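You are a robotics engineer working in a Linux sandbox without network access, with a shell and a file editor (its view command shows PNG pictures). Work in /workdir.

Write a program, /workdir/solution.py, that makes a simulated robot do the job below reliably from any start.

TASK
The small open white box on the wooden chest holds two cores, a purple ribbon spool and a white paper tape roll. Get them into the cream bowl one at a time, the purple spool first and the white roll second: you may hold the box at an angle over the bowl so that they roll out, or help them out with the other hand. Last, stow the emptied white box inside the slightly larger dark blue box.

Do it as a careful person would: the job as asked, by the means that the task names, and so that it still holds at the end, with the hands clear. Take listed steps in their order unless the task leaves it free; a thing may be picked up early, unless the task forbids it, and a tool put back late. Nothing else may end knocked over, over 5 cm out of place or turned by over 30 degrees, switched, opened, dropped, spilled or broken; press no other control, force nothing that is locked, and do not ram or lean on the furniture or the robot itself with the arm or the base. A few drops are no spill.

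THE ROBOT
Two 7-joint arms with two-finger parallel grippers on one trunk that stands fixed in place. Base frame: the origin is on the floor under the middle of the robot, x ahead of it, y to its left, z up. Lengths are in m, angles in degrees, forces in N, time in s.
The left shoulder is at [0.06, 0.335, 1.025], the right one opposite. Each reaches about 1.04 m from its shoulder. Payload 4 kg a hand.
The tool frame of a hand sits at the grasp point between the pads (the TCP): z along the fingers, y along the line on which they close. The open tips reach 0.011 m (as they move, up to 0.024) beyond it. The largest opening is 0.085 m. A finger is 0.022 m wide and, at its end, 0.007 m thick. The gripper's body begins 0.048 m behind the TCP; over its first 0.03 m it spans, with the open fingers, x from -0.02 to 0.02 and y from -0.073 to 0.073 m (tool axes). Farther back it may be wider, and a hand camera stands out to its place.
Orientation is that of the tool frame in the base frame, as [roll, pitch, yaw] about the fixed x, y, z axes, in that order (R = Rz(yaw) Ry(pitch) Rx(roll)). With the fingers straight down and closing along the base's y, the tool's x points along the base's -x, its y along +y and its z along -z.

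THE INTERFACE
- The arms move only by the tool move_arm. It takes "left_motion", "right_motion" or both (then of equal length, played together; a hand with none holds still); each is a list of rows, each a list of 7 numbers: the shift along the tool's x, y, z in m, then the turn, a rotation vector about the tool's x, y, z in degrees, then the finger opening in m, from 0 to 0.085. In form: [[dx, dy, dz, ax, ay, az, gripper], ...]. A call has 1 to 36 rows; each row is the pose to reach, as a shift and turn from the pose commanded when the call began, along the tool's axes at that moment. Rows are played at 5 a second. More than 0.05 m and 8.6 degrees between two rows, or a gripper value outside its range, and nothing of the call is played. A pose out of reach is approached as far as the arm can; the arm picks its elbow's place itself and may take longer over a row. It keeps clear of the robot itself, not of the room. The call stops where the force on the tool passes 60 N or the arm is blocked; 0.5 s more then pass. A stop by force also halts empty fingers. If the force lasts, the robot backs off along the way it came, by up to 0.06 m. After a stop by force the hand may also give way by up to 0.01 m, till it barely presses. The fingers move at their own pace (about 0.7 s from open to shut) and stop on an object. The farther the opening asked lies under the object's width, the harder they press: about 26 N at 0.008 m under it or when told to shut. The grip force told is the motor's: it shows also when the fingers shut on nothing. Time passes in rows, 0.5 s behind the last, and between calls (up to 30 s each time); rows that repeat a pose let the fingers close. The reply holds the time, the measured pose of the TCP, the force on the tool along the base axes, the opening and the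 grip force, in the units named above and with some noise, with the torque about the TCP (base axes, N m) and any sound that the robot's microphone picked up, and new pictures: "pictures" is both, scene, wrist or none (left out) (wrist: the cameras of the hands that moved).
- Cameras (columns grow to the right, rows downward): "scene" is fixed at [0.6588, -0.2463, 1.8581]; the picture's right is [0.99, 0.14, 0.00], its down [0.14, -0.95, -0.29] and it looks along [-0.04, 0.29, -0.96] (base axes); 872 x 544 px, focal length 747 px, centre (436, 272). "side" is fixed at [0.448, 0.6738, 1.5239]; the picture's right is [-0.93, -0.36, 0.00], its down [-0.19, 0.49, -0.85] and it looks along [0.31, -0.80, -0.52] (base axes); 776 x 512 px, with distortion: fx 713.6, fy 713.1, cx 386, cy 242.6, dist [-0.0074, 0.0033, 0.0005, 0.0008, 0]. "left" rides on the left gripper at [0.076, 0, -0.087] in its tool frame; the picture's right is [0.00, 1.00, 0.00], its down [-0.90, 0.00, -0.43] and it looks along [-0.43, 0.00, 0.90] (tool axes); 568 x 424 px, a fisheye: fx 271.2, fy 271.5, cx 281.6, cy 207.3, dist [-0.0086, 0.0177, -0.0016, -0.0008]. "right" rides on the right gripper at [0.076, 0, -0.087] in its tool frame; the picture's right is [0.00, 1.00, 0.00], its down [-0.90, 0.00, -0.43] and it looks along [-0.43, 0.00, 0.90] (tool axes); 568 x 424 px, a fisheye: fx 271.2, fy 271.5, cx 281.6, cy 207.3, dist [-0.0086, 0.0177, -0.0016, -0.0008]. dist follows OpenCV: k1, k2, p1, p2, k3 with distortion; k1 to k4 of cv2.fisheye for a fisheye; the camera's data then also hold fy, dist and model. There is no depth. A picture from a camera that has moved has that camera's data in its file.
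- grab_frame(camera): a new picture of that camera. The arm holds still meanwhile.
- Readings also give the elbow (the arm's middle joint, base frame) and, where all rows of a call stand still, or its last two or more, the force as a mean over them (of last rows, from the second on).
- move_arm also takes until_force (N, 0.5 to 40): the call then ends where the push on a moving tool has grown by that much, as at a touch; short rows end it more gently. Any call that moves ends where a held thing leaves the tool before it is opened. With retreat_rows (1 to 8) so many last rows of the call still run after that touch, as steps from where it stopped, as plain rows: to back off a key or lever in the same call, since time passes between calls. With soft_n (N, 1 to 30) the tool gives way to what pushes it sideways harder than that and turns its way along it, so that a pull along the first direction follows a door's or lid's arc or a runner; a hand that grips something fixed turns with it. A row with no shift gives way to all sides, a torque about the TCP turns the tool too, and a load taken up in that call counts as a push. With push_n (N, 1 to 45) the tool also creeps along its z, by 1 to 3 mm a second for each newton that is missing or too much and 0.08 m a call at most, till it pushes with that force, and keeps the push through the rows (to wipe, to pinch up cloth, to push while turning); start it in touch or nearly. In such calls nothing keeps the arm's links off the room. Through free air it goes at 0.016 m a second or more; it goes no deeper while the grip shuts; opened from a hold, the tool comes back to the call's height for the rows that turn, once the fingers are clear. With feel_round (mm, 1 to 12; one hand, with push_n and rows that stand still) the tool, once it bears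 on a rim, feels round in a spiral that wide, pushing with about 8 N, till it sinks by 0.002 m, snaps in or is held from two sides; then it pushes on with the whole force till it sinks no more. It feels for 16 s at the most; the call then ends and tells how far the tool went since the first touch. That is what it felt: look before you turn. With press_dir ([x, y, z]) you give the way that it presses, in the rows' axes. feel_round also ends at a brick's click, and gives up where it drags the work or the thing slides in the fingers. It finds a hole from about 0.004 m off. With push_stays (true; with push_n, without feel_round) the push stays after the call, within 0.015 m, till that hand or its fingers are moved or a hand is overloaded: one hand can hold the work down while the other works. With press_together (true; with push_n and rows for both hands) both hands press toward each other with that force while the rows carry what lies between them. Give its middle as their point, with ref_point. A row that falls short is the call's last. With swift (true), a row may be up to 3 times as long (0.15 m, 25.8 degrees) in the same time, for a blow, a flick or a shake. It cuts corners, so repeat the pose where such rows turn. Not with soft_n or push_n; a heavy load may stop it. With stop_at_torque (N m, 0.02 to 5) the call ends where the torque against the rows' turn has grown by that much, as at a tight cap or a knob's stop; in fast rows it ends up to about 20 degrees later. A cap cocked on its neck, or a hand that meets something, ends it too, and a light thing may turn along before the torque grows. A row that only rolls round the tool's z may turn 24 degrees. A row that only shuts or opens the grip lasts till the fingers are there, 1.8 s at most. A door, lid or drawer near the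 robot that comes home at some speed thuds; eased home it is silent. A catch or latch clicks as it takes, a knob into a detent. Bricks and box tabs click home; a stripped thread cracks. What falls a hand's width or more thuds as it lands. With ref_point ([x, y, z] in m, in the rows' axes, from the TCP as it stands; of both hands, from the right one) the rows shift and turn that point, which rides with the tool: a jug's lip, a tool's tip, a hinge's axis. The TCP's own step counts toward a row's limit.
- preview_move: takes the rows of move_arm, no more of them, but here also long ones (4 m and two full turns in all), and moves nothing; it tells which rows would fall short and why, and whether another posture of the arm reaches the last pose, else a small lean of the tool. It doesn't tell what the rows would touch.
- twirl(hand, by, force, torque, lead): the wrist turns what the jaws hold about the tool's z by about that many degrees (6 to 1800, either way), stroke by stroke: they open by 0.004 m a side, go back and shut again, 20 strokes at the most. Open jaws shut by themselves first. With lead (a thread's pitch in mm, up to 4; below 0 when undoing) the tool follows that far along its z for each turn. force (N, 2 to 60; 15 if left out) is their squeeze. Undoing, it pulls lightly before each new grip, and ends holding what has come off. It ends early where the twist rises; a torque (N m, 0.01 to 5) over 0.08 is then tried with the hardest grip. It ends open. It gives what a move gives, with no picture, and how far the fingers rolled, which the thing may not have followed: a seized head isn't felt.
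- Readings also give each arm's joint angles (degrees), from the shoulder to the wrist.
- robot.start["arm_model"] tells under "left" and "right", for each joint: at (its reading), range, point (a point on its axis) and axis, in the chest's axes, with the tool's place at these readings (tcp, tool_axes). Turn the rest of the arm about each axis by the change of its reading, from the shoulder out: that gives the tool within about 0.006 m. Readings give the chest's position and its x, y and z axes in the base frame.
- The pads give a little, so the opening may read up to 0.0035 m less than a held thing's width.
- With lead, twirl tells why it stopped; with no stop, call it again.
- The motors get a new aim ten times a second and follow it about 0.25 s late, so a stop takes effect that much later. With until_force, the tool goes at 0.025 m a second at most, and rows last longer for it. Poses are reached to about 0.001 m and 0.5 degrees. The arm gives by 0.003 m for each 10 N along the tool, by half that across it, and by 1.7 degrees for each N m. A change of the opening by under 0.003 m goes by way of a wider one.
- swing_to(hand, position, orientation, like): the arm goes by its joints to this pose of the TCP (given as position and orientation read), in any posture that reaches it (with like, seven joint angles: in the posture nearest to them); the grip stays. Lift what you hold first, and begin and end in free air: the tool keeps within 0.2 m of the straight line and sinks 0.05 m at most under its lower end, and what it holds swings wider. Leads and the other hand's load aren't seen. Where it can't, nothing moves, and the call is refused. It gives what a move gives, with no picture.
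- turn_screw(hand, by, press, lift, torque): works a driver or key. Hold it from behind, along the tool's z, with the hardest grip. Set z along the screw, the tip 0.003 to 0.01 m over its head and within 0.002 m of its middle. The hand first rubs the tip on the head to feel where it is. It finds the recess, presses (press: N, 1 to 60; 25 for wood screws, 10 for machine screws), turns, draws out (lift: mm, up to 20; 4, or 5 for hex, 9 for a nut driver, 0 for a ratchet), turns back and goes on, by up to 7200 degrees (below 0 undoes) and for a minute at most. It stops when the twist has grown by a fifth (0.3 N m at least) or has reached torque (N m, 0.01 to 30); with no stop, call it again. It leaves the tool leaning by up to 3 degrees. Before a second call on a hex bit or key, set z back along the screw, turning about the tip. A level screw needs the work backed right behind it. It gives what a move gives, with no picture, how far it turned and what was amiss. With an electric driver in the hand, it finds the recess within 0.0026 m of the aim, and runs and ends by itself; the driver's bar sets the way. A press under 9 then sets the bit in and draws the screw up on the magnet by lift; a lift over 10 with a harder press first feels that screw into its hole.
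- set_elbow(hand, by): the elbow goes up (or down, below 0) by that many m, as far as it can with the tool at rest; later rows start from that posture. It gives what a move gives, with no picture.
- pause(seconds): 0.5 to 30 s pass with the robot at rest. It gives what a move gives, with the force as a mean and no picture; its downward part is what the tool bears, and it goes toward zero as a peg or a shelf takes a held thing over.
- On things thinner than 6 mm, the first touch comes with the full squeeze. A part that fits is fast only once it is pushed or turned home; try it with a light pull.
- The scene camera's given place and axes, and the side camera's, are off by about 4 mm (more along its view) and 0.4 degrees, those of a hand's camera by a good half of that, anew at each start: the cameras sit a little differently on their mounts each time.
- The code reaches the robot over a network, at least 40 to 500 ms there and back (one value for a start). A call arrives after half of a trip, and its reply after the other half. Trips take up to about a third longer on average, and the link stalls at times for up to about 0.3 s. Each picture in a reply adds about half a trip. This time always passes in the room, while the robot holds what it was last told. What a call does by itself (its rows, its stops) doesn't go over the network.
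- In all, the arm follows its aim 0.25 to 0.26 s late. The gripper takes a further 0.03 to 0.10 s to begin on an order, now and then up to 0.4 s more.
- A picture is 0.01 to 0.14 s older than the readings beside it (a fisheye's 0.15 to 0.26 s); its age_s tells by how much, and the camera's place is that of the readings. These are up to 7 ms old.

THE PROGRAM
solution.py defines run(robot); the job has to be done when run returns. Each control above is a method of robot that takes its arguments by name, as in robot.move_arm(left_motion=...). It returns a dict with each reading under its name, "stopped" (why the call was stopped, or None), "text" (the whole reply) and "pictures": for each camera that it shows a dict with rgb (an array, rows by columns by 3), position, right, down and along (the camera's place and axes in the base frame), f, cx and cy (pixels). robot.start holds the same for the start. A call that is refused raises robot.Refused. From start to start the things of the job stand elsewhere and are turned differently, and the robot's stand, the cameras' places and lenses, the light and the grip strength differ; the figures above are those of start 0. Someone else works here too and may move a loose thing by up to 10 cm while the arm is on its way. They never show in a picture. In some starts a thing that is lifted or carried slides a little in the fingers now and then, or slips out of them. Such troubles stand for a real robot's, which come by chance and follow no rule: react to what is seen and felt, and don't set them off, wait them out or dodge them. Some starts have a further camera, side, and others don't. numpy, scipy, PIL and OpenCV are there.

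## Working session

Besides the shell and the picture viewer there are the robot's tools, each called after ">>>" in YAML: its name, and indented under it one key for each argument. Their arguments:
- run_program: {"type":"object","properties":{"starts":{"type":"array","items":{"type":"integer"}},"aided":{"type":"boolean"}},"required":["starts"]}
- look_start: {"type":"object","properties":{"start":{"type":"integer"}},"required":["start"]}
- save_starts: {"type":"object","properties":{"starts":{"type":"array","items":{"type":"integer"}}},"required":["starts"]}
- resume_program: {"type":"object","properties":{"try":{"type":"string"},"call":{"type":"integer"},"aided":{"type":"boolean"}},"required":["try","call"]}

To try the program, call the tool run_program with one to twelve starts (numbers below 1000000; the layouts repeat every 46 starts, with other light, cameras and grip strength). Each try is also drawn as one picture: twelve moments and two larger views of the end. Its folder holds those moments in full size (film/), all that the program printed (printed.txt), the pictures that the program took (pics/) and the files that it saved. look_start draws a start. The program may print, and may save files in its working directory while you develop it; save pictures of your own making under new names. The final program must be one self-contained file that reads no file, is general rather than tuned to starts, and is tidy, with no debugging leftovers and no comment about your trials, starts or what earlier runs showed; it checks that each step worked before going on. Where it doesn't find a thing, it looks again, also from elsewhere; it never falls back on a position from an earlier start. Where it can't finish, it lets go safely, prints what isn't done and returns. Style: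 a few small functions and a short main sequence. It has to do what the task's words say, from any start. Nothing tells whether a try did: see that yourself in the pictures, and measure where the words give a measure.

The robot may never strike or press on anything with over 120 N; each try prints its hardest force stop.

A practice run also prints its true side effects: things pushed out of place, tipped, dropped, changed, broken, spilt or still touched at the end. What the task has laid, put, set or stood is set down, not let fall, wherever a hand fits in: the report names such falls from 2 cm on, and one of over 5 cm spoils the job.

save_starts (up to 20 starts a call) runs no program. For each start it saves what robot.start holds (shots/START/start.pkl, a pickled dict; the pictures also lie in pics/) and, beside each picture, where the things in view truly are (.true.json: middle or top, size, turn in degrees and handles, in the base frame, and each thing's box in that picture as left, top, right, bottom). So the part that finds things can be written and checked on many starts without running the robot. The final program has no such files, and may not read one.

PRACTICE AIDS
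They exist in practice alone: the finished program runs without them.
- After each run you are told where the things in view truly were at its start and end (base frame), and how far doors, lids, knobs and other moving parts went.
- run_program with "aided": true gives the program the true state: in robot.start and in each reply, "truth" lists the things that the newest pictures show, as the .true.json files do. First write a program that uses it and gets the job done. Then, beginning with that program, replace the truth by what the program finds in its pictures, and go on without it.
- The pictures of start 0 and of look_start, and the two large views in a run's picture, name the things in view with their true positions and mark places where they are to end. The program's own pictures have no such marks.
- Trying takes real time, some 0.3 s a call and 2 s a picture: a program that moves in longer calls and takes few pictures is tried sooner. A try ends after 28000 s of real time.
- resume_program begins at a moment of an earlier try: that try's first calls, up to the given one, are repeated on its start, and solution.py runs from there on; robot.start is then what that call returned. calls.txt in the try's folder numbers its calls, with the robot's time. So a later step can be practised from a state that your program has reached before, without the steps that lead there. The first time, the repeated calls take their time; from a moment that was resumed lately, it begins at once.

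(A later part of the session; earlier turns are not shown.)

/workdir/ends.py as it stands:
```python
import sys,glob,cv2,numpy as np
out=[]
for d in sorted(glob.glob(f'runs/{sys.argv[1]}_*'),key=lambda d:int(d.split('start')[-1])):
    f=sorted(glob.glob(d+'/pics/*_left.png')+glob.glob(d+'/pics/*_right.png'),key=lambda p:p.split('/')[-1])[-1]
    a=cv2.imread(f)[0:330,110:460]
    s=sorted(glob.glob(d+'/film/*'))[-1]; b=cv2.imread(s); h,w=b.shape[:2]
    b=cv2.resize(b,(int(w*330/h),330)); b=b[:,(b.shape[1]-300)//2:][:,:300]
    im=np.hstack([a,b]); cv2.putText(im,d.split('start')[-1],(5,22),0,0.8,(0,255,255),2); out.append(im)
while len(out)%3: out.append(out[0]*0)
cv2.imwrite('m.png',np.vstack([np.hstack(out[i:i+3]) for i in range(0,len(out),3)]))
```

View /workdir/m.png

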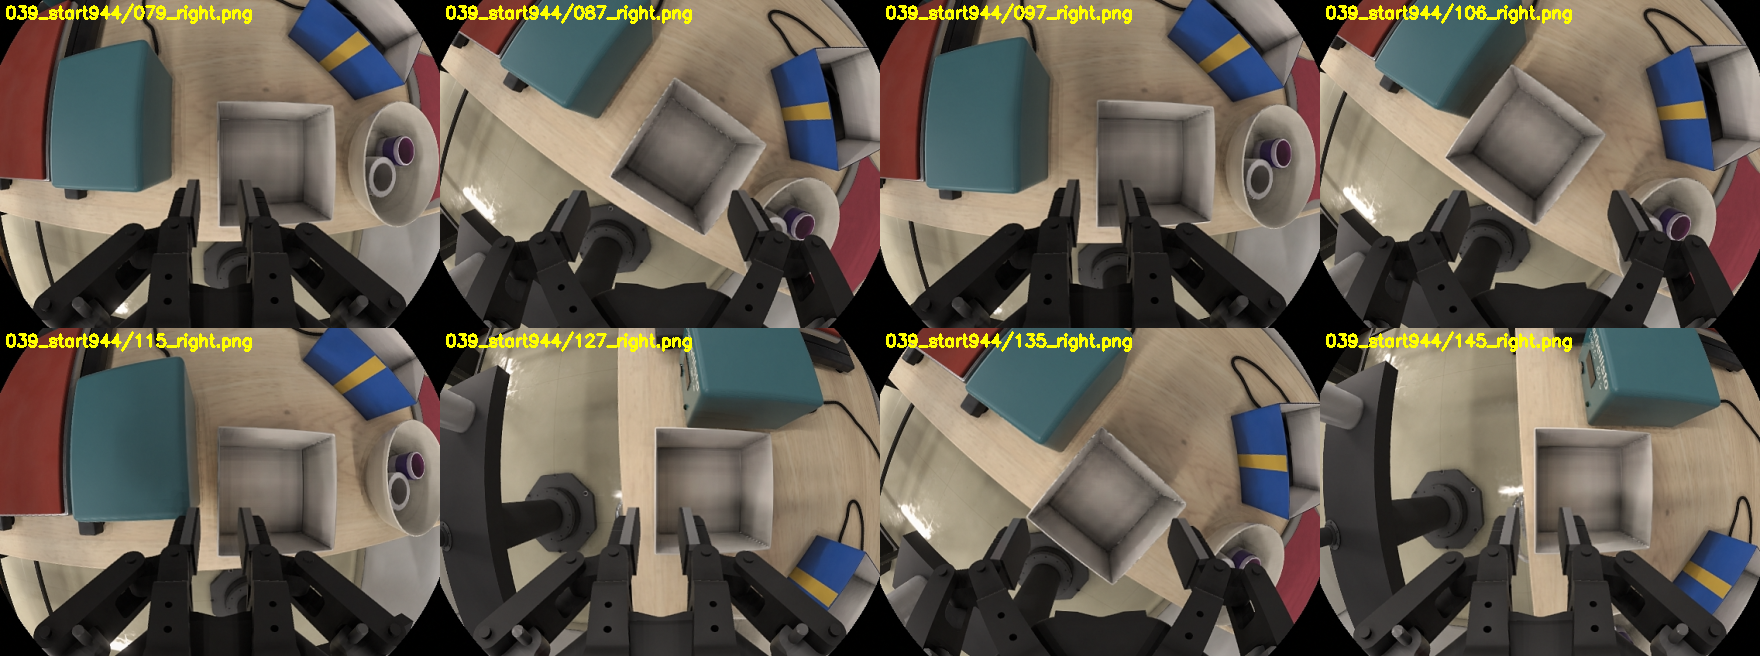

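>>> run_program:
  starts: [956,957,958,959,960,961,962,963,964,965,980,1006]

```text
start 956: the program ran to its end; ended at 186 s after 79 calls; force stops 0; side effects: none; picture: runs/040_start956/film.png
truly, at the start (base frame, m): purple ribbon spool middle [0.667, 0.077, 0.88], turned 180.0 degrees; scrap bowl middle [0.64, -0.14, 0.888], turned -180.0 degrees; white tape roll middle [0.618, 0.028, 0.872], turned 180.0 degrees; small white gift box middle [0.64, 0.05, 0.894], turned 180.0 degrees; small blue gift box middle [0.87, -0.017, 0.907], turned 84.0 degrees; heat press power key middle [0.617, 0.25, 0.88], slid to -0.0 (shut 0.0, open 0.002)
truly, at the end (base frame, m): purple ribbon spool middle [0.648, -0.159, 0.88], turned -143.0 degrees; scrap bowl middle [0.629, -0.138, 0.888], turned 178.0 degrees; white tape roll middle [0.604, -0.135, 0.872], turned 139.0 degrees; small white gift box middle [0.871, -0.012, 0.911], turned 178.0 degrees; small blue gift box middle [0.876, -0.02, 0.91], turned 89.0 degrees; heat press power key middle [0.617, 0.25, 0.88], slid to -0.0 (shut 0.0, open 0.002); red wrapping cloth middle [0.705, -0.402, 0.863], its own corners [[0.544, -0.235, 0.862], [0.54, -0.539, 0.866], [0.847, -0.556, 0.864], [0.852, -0.252, 0.863]], 100% lying open; felted pressing board middle [0.703, -0.4, 0.856], turned -90.0 degrees
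truly, parts that move: heat press power key slides from 0 (shut) to 2 (open) mm: -0 at the start, -0 to -0 on the way, -0 at the end; top paper chest drawer slides from 0 (shut) to 453 (open) mm: 0 at the start, 0 to 0 on the way, 0 at the end; heat press lid turns from 0 (shut) to 55 (open) degrees: 54.9 at the start, 54.9 to 54.9 on the way, 54.9 at the end; second paper chest drawer slides from 0 (shut) to 453 (open) mm: 0 at the start, 0 to 0 on the way, 0 at the end
Done.

start 957: the program ran to its end; ended at 200 s after 80 calls; force stops 0; side effects: none; picture: runs/040_start957/film.png
truly, at the start (base frame, m): purple ribbon spool middle [0.667, 0.127, 0.88], turned 180.0 degrees; scrap bowl middle [0.64, -0.09, 0.888], turned 180.0 degrees; white tape roll middle [0.618, 0.078, 0.872], turned 180.0 degrees; small white gift box middle [0.64, 0.1, 0.894], turned 180.0 degrees; small blue gift box middle [0.861, -0.02, 0.91], turned -2.0 degrees; red wrapping cloth middle [0.705, -0.352, 0.863], its own corners [[0.544, -0.185, 0.862], [0.54, -0.49, 0.866], [0.846, -0.507, 0.864], [0.852, -0.202, 0.863]], 100% lying open; felted pressing board middle [0.703, -0.35, 0.856], turned -90.0 degrees
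truly, at the end (base frame, m): purple ribbon spool middle [0.659, -0.106, 0.88], turned -146.0 degrees; scrap bowl middle [0.637, -0.09, 0.888], turned 180.0 degrees; white tape roll middle [0.611, -0.089, 0.872], turned 157.0 degrees; small white gift box middle [0.855, -0.016, 0.903], turned 178.0 degrees; small blue gift box middle [0.857, -0.022, 0.903], turned -2.0 degrees; heat press power key middle [0.618, 0.3, 0.88], slid to -0.0 (shut 0.0, open 0.002); red wrapping cloth middle [0.705, -0.352, 0.863], its own corners [[0.544, -0.185, 0.862], [0.54, -0.49, 0.866], [0.846, -0.507, 0.864], [0.852, -0.202, 0.863]], 100% lying open; felted pressing board middle [0.703, -0.35, 0.856], turned -90.0 degrees
truly, parts that move: heat press power key slides from 0 (shut) to 2 (open) mm: -0 at the start, -0 to -0 on the way, -0 at the end; top paper chest drawer slides from 0 (shut) to 453 (open) mm: 0 at the start, 0 to 0 on the way, 0 at the end; heat press lid turns from 0 (shut) to 55 (open) degrees: 54.9 at the start, 54.9 to 54.9 on the way, 54.9 at the end; second paper chest drawer slides from 0 (shut) to 453 (open) mm: 0 at the start, 0 to 0 on the way, 0 at the end; iron heat dial turns from 0 (shut) to 270 (open) degrees: 0 at the start, 0 to 0 on the way, 0 at the end
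Done.

start 958: the program ran to its end; ended at 219 s after 80 calls; force stops 0; side effects: none; picture: runs/040_start958/film.png
truly, at the start (base frame, m): purple ribbon spool middle [0.667, 0.127, 0.88], turned 180.0 degrees; scrap bowl middle [0.64, -0.09, 0.888], turned 180.0 degrees; white tape roll middle [0.618, 0.078, 0.872], turned 180.0 degrees; small white gift box middle [0.64, 0.1, 0.894], turned 180.0 degrees; small blue gift box middle [0.917, -0.007, 0.909], turned -54.0 degrees; heat press power key middle [0.618, 0.3, 0.88], slid to -0.0 (shut 0.0, open 0.002)
truly, at the end (base frame, m): purple ribbon spool middle [0.656, -0.106, 0.88], turned -134.0 degrees; scrap bowl middle [0.634, -0.089, 0.888], turned 179.0 degrees; white tape roll middle [0.609, -0.085, 0.872], turned -172.0 degrees; small white gift box middle [0.922, -0.007, 0.911], turned -146.0 degrees; small blue gift box middle [0.916, -0.009, 0.906], turned -56.0 degrees; heat press power key middle [0.618, 0.3, 0.88], slid to -0.0 (shut 0.0, open 0.002); red wrapping cloth middle [0.705, -0.352, 0.863], its own corners [[0.544, -0.185, 0.862], [0.54, -0.49, 0.866], [0.846, -0.507, 0.864], [0.852, -0.202, 0.863]], 100% lying open; felted pressing board middle [0.703, -0.35, 0.856], turned -90.0 degrees
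truly, parts that move: heat press power key slides from 0 (shut) to 2 (open) mm: -0 at the start, -0 to -0 on the way, -0 at the end; top paper chest drawer slides from 0 (shut) to 453 (open) mm: 0 at the start, 0 to 0 on the way, 0 at the end; heat press lid turns from 0 (shut) to 55 (open) degrees: 54.9 at the start, 54.9 to 54.9 on the way, 54.9 at the end; second paper chest drawer slides from 0 (shut) to 453 (open) mm: 0 at the start, 0 to 0 on the way, 0 at the end; iron heat dial turns from 0 (shut) to 270 (open) degrees: 0 at the start, 0 to 0 on the way, 0 at the end
Done.

start 959: the program ran to its end; ended at 214 s after 79 calls; force stops 0; side effects: none; picture: runs/040_start959/film.png
truly, at the start (base frame, m): purple ribbon spool middle [0.667, 0.177, 0.88], turned 180.0 degrees; scrap bowl middle [0.64, -0.04, 0.888], turned 180.0 degrees; white tape roll middle [0.618, 0.128, 0.872], turned 180.0 degrees; small white gift box middle [0.64, 0.15, 0.894], turned 180.0 degrees; small blue gift box middle [0.875, 0.1, 0.908], turned -25.0 degrees; heat press power key middle [0.618, 0.35, 0.88], slid to -0.0 (shut 0.0, open 0.002)
truly, at the end (base frame, m): purple ribbon spool middle [0.661, -0.058, 0.88], turned 125.0 degrees; scrap bowl middle [0.639, -0.039, 0.888], turned 180.0 degrees; white tape roll middle [0.618, -0.026, 0.872], turned 170.0 degrees; small white gift box middle [0.884, 0.105, 0.907], turned 152.0 degrees; small blue gift box middle [0.876, 0.1, 0.908], turned -27.0 degrees; heat press power key middle [0.618, 0.35, 0.88], slid to -0.0 (shut 0.0, open 0.002); red wrapping cloth middle [0.705, -0.302, 0.863], its own corners [[0.544, -0.135, 0.862], [0.54, -0.44, 0.866], [0.846, -0.457, 0.864],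 [0.852, -0.152, 0.863]], 100% lying open; felted pressing board middle [0.703, -0.3, 0.856], turned -90.0 degrees
truly, parts that move: heat press power key slides from 0 (shut) to 2 (open) mm: -0 at the start, -0 to -0 on the way, -0 at the end; top paper chest drawer slides from 0 (shut) to 453 (open) mm: 0 at the start, 0 to 0 on the way, 0 at the end; heat press lid turns from 0 (shut) to 55 (open) degrees: 54.9 at the start, 54.9 to 54.9 on the way, 54.9 at the end; second paper chest drawer slides from 0 (shut) to 453 (open) mm: 0 at the start, 0 to 0 on the way, 0 at the end
Done.

start 960: the program ran to its end; ended at 192 s after 86 calls; force stops 0; side effects: none; picture: runs/040_start960/film.png
truly, at the start (base frame, m): purple ribbon spool middle [0.667, 0.127, 0.88], turned 180.0 degrees; scrap bowl middle [0.64, -0.09, 0.888], turned 180.0 degrees; white tape roll middle [0.618, 0.078, 0.872], turned 180.0 degrees; small white gift box middle [0.64, 0.1, 0.894], turned 180.0 degrees; small blue gift box middle [0.905, 0.041, 0.927], turned 111.0 degrees; red wrapping cloth middle [0.705, -0.352, 0.863], its own corners [[0.544, -0.185, 0.862], [0.54, -0.49, 0.866], [0.846, -0.507, 0.864], [0.852, -0.202, 0.863]], 100% lying open; heat press power key middle [0.618, 0.3, 0.88], slid to -0.0 (shut 0.0, open 0.002); felted pressing board middle [0.703, -0.35, 0.856], turned -90.0 degrees
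truly, at the end (base frame, m): purple ribbon spool middle [0.656, -0.103, 0.88], turned 138.0 degrees; scrap bowl middle [0.634, -0.089, 0.888], turned 179.0 degrees; white tape roll middle [0.609, -0.084, 0.872], turned 151.0 degrees; small white gift box middle [0.901, 0.041, 0.918], turned -155.0 degrees; small blue gift box middle [0.911, 0.038, 0.926], turned 115.0 degrees; heat press power key middle [0.618, 0.3, 0.88], slid to -0.0 (shut 0.0, open 0.002); red wrapping cloth middle [0.705, -0.352, 0.863], its own corners [[0.544, -0.185, 0.862], [0.54, -0.49, 0.866], [0.846, -0.507, 0.864], [0.852, -0.202, 0.863]], 100% lying open; felted pressing board middle [0.703, -0.35, 0.856], turned -90.0 degrees
truly, parts that move: heat press power key slides from 0 (shut) to 2 (open) mm: -0 at the start, -0 to -0 on the way, -0 at the end; top paper chest drawer slides from 0 (shut) to 453 (open) mm: 0 at the start, 0 to 0 on the way, 0 at the end; heat press lid turns from 0 (shut) to 55 (open) degrees: 54.9 at the start, 54.9 to 54.9 on the way, 54.9 at the end; second paper chest drawer slides from 0 (shut) to 453 (open) mm: 0 at the start, 0 to 0 on the way, 0 at the end
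Done.

start 961: the program ran to its end; ended at 182 s after 80 calls; force stops 0; side effects: none; picture: runs/040_start961/film.png
truly, at the start (base frame, m): purple ribbon spool middle [0.667, 0.127, 0.88], turned 180.0 degrees; scrap bowl middle [0.63, -0.073, 0.888], turned -6.0 degrees; white tape roll middle [0.618, 0.078, 0.872], turned 180.0 degrees; small white gift box middle [0.64, 0.1, 0.894], turned 180.0 degrees; small blue gift box middle [0.889, -0.04, 0.912], turned 44.0 degrees; heat press power key middle [0.618, 0.3, 0.88], slid to -0.0 (shut 0.0, open 0.002)
truly, at the end (base frame, m): purple ribbon spool middle [0.648, -0.088, 0.88], turned 142.0 degrees; scrap bowl middle [0.627, -0.071, 0.888], turned -6.0 degrees; white tape roll middle [0.606, -0.056, 0.872], turned 161.0 degrees; small white gift box middle [0.89, -0.045, 0.909], turned -134.0 degrees; small blue gift box middle [0.892, -0.038, 0.908], turned 45.0 degrees; heat press power key middle [0.618, 0.3, 0.88], slid to -0.0 (shut 0.0, open 0.002); red wrapping cloth middle [0.705, -0.352, 0.863], its own corners [[0.544, -0.185, 0.862], [0.54, -0.49, 0.866], [0.846, -0.507, 0.864], [0.852, -0.202, 0.863]], 100% lying open; felted pressing board middle [0.703, -0.35, 0.856], turned -90.0 degrees
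truly, parts that move: heat press power key slides from 0 (shut) to 2 (open) mm: -0 at the start, -0 to -0 on the way, -0 at the end; top paper chest drawer slides from 0 (shut) to 453 (open) mm: 0 at the start, 0 to 0 on the way, 0 at the end; heat press lid turns from 0 (shut) to 55 (open) degrees: 54.9 at the start, 54.9 to 54.9 on the way, 54.9 at the end; second paper chest drawer slides from 0 (shut) to 453 (open) mm: 0 at the start, 0 to 0 on the way, 0 at the end; iron heat dial turns from 0 (shut) to 270 (open) degrees: 0 at the start, 0 to 0 on the way, 0 at the end
Done.

start 962: the program ran to its end; ended at 192 s after 80 calls; force stops 0; side effects: none; picture: runs/040_start962/film.png
truly, at the start (base frame, m): purple ribbon spool middle [0.667, 0.077, 0.88], turned 180.0 degrees; scrap bowl middle [0.599, -0.119, 0.888], turned -99.0 degrees; white tape roll middle [0.618, 0.028, 0.872], turned 180.0 degrees; small white gift box middle [0.64, 0.05, 0.894], turned 180.0 degrees; small blue gift box middle [0.799, -0.085, 0.903], turned -93.0 degrees; heat press power key middle [0.617, 0.25, 0.88], slid to -0.0 (shut 0.0, open 0.002)
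truly, at the end (base frame, m): purple ribbon spool middle [0.622, -0.137, 0.88], turned -149.0 degrees; scrap bowl middle [0.599, -0.119, 0.888], turned -99.0 degrees; white tape roll middle [0.582, -0.1, 0.872], turned 156.0 degrees; small white gift box middle [0.802, -0.076, 0.898], turned 177.0 degrees; small blue gift box middle [0.798, -0.085, 0.903], turned -93.0 degrees; heat press power key middle [0.617, 0.25, 0.88], slid to -0.0 (shut 0.0, open 0.002); red wrapping cloth middle [0.705, -0.402, 0.863], its own corners [[0.544, -0.235, 0.862], [0.54, -0.539, 0.866], [0.847, -0.556, 0.864], [0.852, -0.252, 0.863]], 100% lying open; felted pressing board middle [0.703, -0.4, 0.856], turned -90.0 degrees
truly, parts that move: heat press power key slides from 0 (shut) to 2 (open) mm: -0 at the start, -0 to -0 on the way, -0 at the end; top paper chest drawer slides from 0 (shut) to 453 (open) mm: 0 at the start, 0 to 0 on the way, 0 at the end; heat press lid turns from 0 (shut) to 55 (open) degrees: 54.9 at the start, 54.9 to 54.9 on the way, 54.9 at the end; second paper chest drawer slides from 0 (shut) to 453 (open) mm: 0 at the start, 0 to 0 on the way, 0 at the end; iron heat dial turns from 0 (shut) to 270 (open) degrees: 0 at the start, 0 to 0 on the way, 0 at the end
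Done.

start 963: the program ran to its end; ended at 198 s after 80 calls; force stops 0; side effects: none; picture: runs/040_start963/film.png
truly, at the start (base frame, m): purple ribbon spool middle [0.667, 0.127, 0.88], turned 180.0 degrees; scrap bowl middle [0.64, -0.09, 0.888], turned 180.0 degrees; white tape roll middle [0.618, 0.078, 0.872], turned 180.0 degrees; small white gift box middle [0.64, 0.1, 0.894], turned 180.0 degrees; small blue gift box middle [0.844, -0.069, 0.908], turned 8.0 degrees; heat press power key middle [0.618, 0.3, 0.88], slid to -0.0 (shut 0.0, open 0.002)
truly, at the end (base frame, m): purple ribbon spool middle [0.663, -0.109, 0.88], turned 135.0 degrees; scrap bowl middle [0.64, -0.09, 0.888], turned 180.0 degrees; white tape roll middle [0.619, -0.075, 0.872], turned -151.0 degrees; small white gift box middle [0.838, -0.065, 0.898], turned -172.0 degrees; small blue gift box middle [0.843, -0.071, 0.903], turned 10.0 degrees; heat press power key middle [0.618, 0.3, 0.88], slid to -0.0 (shut 0.0, open 0.002); red wrapping cloth middle [0.705, -0.352, 0.863], its own corners [[0.544, -0.185, 0.862], [0.54, -0.49, 0.866], [0.846, -0.507, 0.864], [0.852, -0.202, 0.863]], 100% lying open; felted pressing board middle [0.703, -0.35, 0.856], turned -90.0 degrees
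truly, parts that move: heat press power key slides from 0 (shut) to 2 (open) mm: -0 at the start, -0 to -0 on the way, -0 at the end; top paper chest drawer slides from 0 (shut) to 453 (open) mm: 0 at the start, 0 to 0 on the way, 0 at the end; heat press lid turns from 0 (shut) to 55 (open) degrees: 54.9 at the start, 54.9 to 54.9 on the way, 54.9 at the end; second paper chest drawer slides from 0 (shut) to 453 (open) mm: 0 at the start, 0 to 0 on the way, 0 at the end; iron heat dial turns from 0 (shut) to 270 (open) degrees: 0 at the start, 0 to 0 on the way, 0 at the end
Done.

start 964: the program ran to its end; ended at 202 s after 80 calls; force stops 0; side effects: none; picture: runs/040_start964/film.png
truly, at the start (base frame, m): purple ribbon spool middle [0.667, 0.127, 0.88], turned 180.0 degrees; scrap bowl middle [0.64, -0.09, 0.888], turned 180.0 degrees; white tape roll middle [0.618, 0.078, 0.872], turned 180.0 degrees; small white gift box middle [0.64, 0.1, 0.894], turned 180.0 degrees; small blue gift box middle [0.912, -0.07, 0.911], turned 86.0 degrees; heat press power key middle [0.618, 0.3, 0.88], slid to -0.0 (shut 0.0, open 0.002)
truly, at the end (base frame, m): purple ribbon spool middle [0.656, -0.101, 0.88], turned 123.0 degrees; scrap bowl middle [0.635, -0.086, 0.888], turned 180.0 degrees; white tape roll middle [0.616, -0.071, 0.872], turned 163.0 degrees; small white gift box middle [0.905, -0.068, 0.91], turned 177.0 degrees; small blue gift box middle [0.912, -0.066, 0.912], turned 87.0 degrees; heat press power key middle [0.618, 0.3, 0.88], slid to -0.0 (shut 0.0, open 0.002); red wrapping cloth middle [0.705, -0.352, 0.863], its own corners [[0.544, -0.185, 0.862], [0.54, -0.49, 0.866], [0.846, -0.507, 0.864],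 [0.852, -0.202, 0.863]], 100% lying open; felted pressing board middle [0.703, -0.35, 0.856], turned -90.0 degrees
truly, parts that move: heat press power key slides from 0 (shut) to 2 (open) mm: -0 at the start, -0 to -0 on the way, -0 at the end; top paper chest drawer slides from 0 (shut) to 453 (open) mm: 0 at the start, 0 to 0 on the way, 0 at the end; heat press lid turns from 0 (shut) to 55 (open) degrees: 54.9 at the start, 54.9 to 54.9 on the way, 54.9 at the end; second paper chest drawer slides from 0 (shut) to 453 (open) mm: 0 at the start, 0 to 0 on the way, 0 at the end; iron heat dial turns from 0 (shut) to 270 (open) degrees: 0 at the start, 0 to 0 on the way, 0 at the end
Done.

start 965: the program ran to its end; ended at 181 s after 80 calls; force stops 0; side effects: none; picture: runs/040_start965/film.png
truly, at the start (base frame, m): purple ribbon spool middle [0.667, 0.127, 0.88], turned 180.0 degrees; scrap bowl middle [0.64, -0.09, 0.888], turned 180.0 degrees; white tape roll middle [0.618, 0.078, 0.872], turned 180.0 degrees; small white gift box middle [0.64, 0.1, 0.894], turned 180.0 degrees; small blue gift box middle [0.867, -0.042, 0.908], turned -174.0 degrees
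truly, at the end (base frame, m): purple ribbon spool middle [0.659, -0.11, 0.88], turned 109.0 degrees; scrap bowl middle [0.64, -0.09, 0.888], turned 180.0 degrees; white tape roll middle [0.62, -0.075, 0.872], turned 122.0 degrees; small white gift box middle [0.867, -0.034, 0.903], turned -176.0 degrees; small blue gift box middle [0.874, -0.038, 0.903], turned -176.0 degrees; heat press power key middle [0.618, 0.3, 0.88], slid to -0.0 (shut 0.0, open 0.002); red wrapping cloth middle [0.705, -0.352, 0.863], its own corners [[0.544, -0.185, 0.862], [0.54, -0.49, 0.866], [0.846, -0.507, 0.864], [0.852, -0.202, 0.863]], 100% lying open; felted pressing board middle [0.703, -0.35, 0.856], turned -90.0 degrees
truly, parts that move: heat press power key slides from 0 (shut) to 2 (open) mm: -0 at the start, -0 to -0 on the way, -0 at the end; top paper chest drawer slides from 0 (shut) to 453 (open) mm: 0 at the start, 0 to 0 on the way, 0 at the end; heat press lid turns from 0 (shut) to 55 (open) degrees: 54.9 at the start, 54.9 to 54.9 on the way, 54.9 at the end; second paper chest drawer slides from 0 (shut) to 453 (open) mm: 0 at the start, 0 to 0 on the way, 0 at the end; iron heat dial turns from 0 (shut) to 270 (open) degrees: 0 at the start, 0 to 0 on the way, 0 at the end
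Done.

start 980: the program ran to its end; ended at 180 s after 79 calls; force stops 0; side effects: none; picture: runs/040_start980/film.png
truly, at the start (base frame, m): purple ribbon spool middle [0.667, 0.127, 0.88], turned 180.0 degrees; scrap bowl middle [0.64, -0.09, 0.888], turned 180.0 degrees; white tape roll middle [0.618, 0.078, 0.872], turned 180.0 degrees; small white gift box middle [0.64, 0.1, 0.894], turned 180.0 degrees; small blue gift box middle [0.891, 0.035, 0.905], turned -21.0 degrees; heat press power key middle [0.618, 0.3, 0.88], slid to -0.0 (shut 0.0, open 0.002)
truly, at the end (base frame, m): purple ribbon spool middle [0.659, -0.107, 0.88], turned 113.0 degrees; scrap bowl middle [0.639, -0.089, 0.888], turned -180.0 degrees; white tape roll middle [0.62, -0.072, 0.872], turned 160.0 degrees; small white gift box middle [0.887, 0.026, 0.913], turned 158.0 degrees; small blue gift box middle [0.89, 0.03, 0.904], turned -23.0 degrees; heat press power key middle [0.618, 0.3, 0.88], slid to -0.0 (shut 0.0, open 0.002); red wrapping cloth middle [0.705, -0.352, 0.863], its own corners [[0.544, -0.185, 0.862], [0.54, -0.49, 0.866], [0.846, -0.507, 0.864], [0.852, -0.202, 0.863]], 100% lying open; felted pressing board middle [0.703, -0.35, 0.856], turned -90.0 degrees
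truly, parts that move: heat press power key slides from 0 (shut) to 2 (open) mm: -0 at the start, -0 to -0 on the way, -0 at the end; top paper chest drawer slides from 0 (shut) to 453 (open) mm: 0 at the start, 0 to 0 on the way, 0 at the end; heat press lid turns from 0 (shut) to 55 (open) degrees: 54.9 at the start, 54.9 to 54.9 on the way, 54.9 at the end; second paper chest drawer slides from 0 (shut) to 453 (open) mm: 0 at the start, 0 to 0 on the way, 0 at the end
Done.

start 1006: the program ran to its end; ended at 230 s after 86 calls; force stops 0; side effects: none; picture: runs/040_start1006/film.png
truly, at the start (base frame, m): purple ribbon spool middle [0.667, 0.127, 0.88], turned 180.0 degrees; scrap bowl middle [0.64, -0.09, 0.888], turned 180.0 degrees; white tape roll middle [0.618, 0.078, 0.872], turned 180.0 degrees; small white gift box middle [0.64, 0.1, 0.894], turned 180.0 degrees; small blue gift box middle [0.905, 0.041, 0.927], turned 111.0 degrees; heat press power key middle [0.618, 0.3, 0.88], slid to -0.0 (shut 0.0, open 0.002)
truly, at the end (base frame, m): purple ribbon spool middle [0.656, -0.105, 0.88], turned -150.0 degrees; scrap bowl middle [0.634, -0.089, 0.888], turned 180.0 degrees; white tape roll middle [0.608, -0.088, 0.872], turned -116.0 degrees; small white gift box middle [0.904, 0.042, 0.917], turned -155.0 degrees; small blue gift box middle [0.915, 0.04, 0.926], turned 115.0 degrees; heat press power key middle [0.618, 0.3, 0.88], slid to -0.0 (shut 0.0, open 0.002); red wrapping cloth middle [0.705, -0.352, 0.863], its own corners [[0.544, -0.185, 0.862], [0.54, -0.49, 0.866], [0.846, -0.507, 0.864], [0.852, -0.202, 0.863]], 100% lying open; felted pressing board middle [0.703, -0.35, 0.856], turned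 -90.0 degrees
truly, parts that move: heat press power key slides from 0 (shut) to 2 (open) mm: -0 at the start, -0 to -0 on the way, -0 at the end; top paper chest drawer slides from 0 (shut) to 453 (open) mm: 0 at the start, 0 to 0 on the way, 0 at the end; heat press lid turns from 0 (shut) to 55 (open) degrees: 54.9 at the start, 54.9 to 54.9 on the way, 54.9 at the end; second paper chest drawer slides from 0 (shut) to 453 (open) mm: 0 at the start, 0 to 0 on the way, 0 at the end
Done.
```

```bash
cd /workdir && python3 ends.py 040 && cmp solution.py final_037.py && echo same && grep -c "" solution.py && grep -n "#" solution.py | cut -c1-110; grep -l Trouble runs/03[789]_*/printed.txt runs/040_*/printed.txt; for d in runs/03[789]_* runs/040_*; do n=$(wc -l < $d/calls.txt); [ $n -gt 81 ] && echo $d $n; done
```

```text
same
810
28:# ---------------------------------------------------------------- geometry
77:# ---------------------------------------------------------------- the things
176:# ---------------------------------------------------------------- seeing
311:# ---------------------------------------------------------------- moving
479:# ---------------------------------------------------------------- finding
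563:# ---------------------------------------------------------------- the cores
633:# ---------------------------------------------------------------- the box
766:# ---------------------------------------------------------------- the job
runs/038_start943/printed.txt
runs/039_start944/printed.txt
runs/039_start949/printed.txt
runs/038_start943 89
runs/039_start944 136
runs/039_start945 91
runs/039_start949 125
runs/040_start1006 86
runs/040_start960 86
```

View /workdir/m.png

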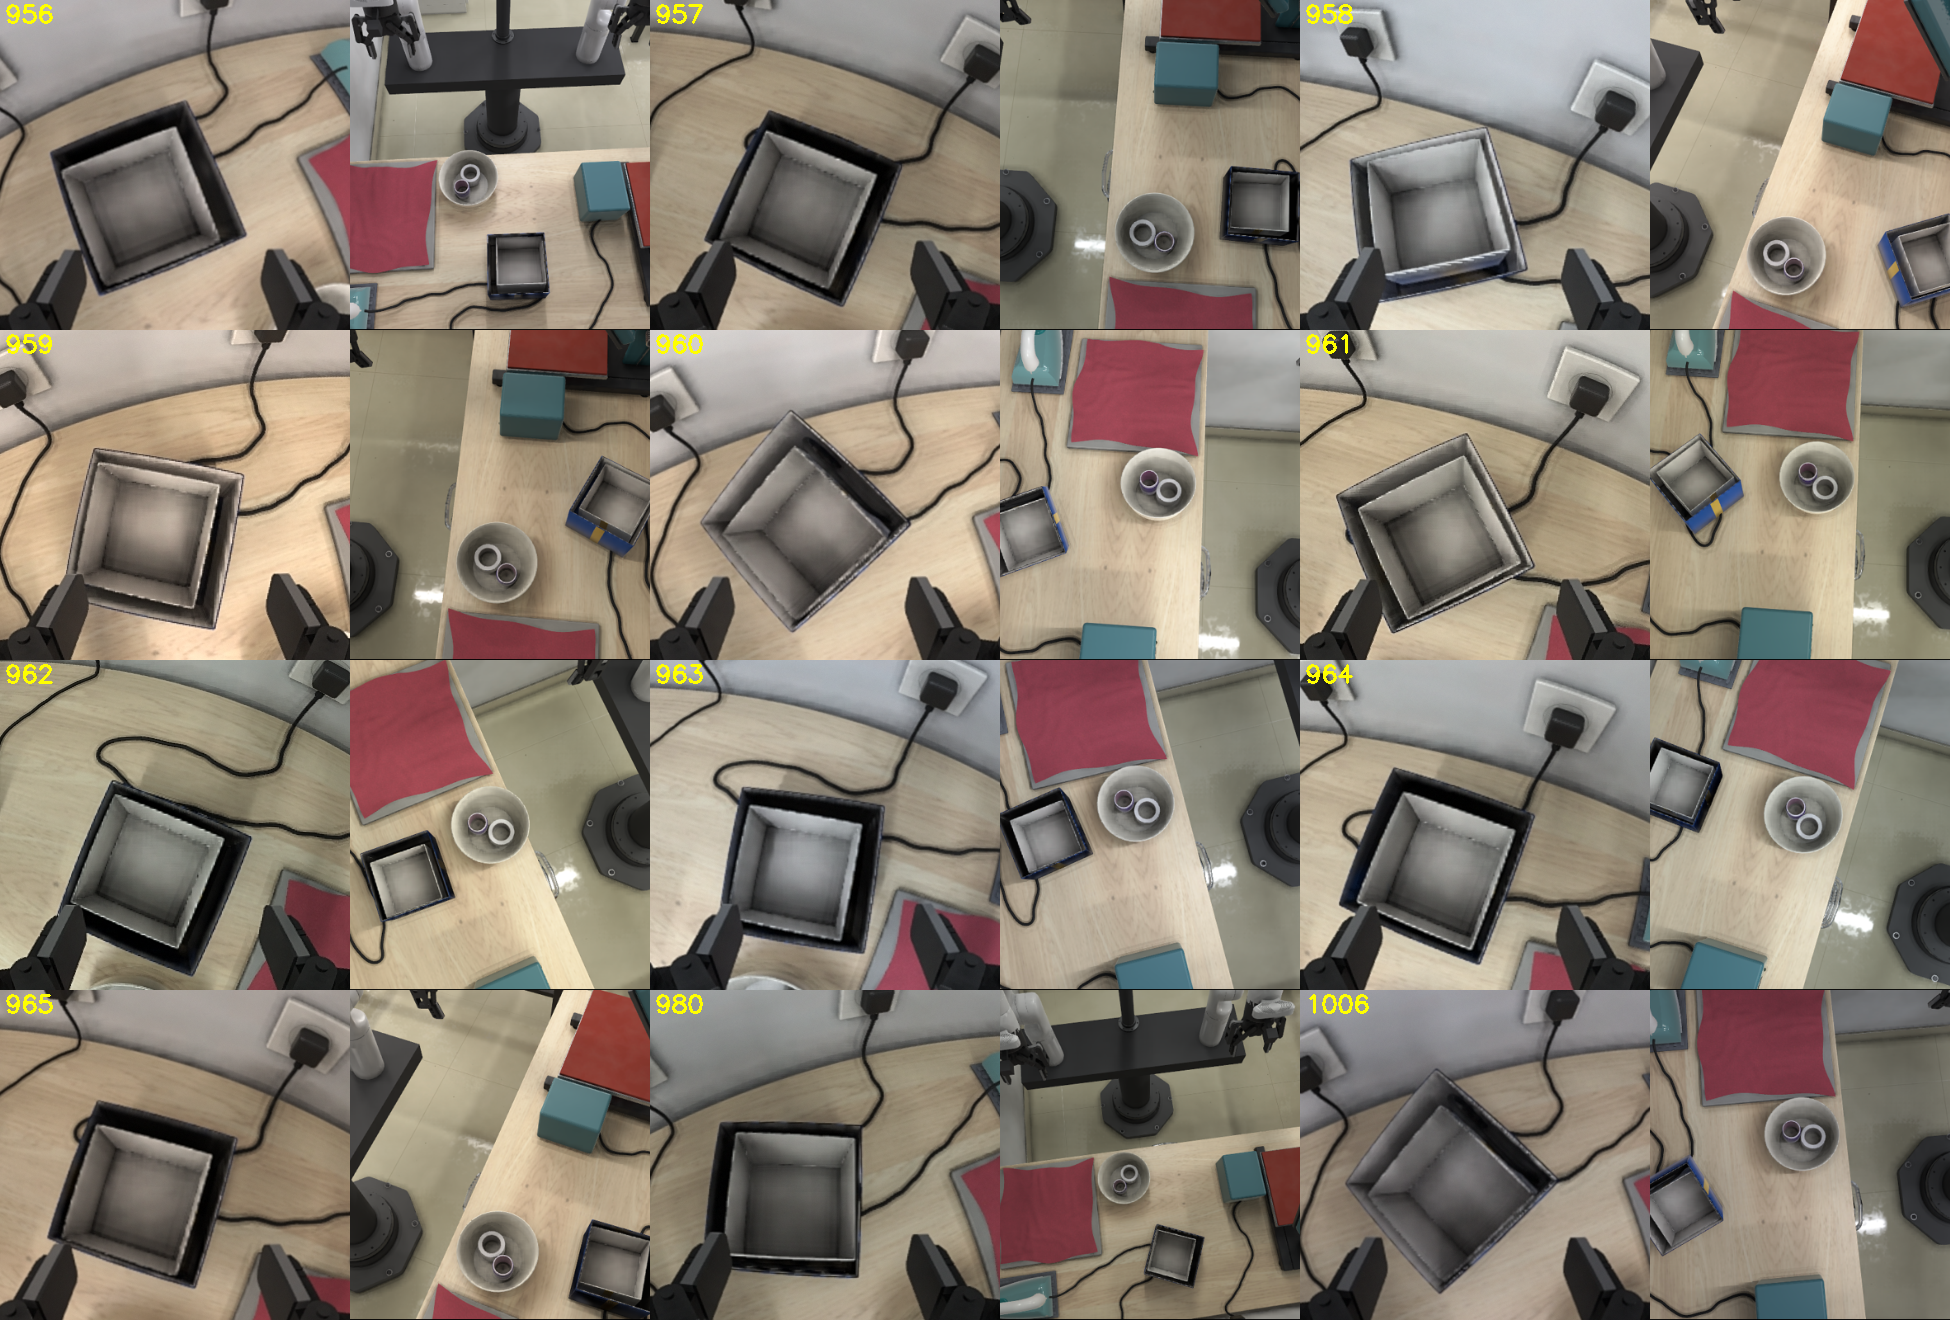

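```bash
cd /workdir && cmp solution.py final_037.py && echo identical && python3 -m py_compile solution.py && wc -l solution.py && grep -nE "open\(|imwrite|imread|pickle|truth|np\.load|np\.save" solution.py || true
```

```text
identical
810 solution.py
```

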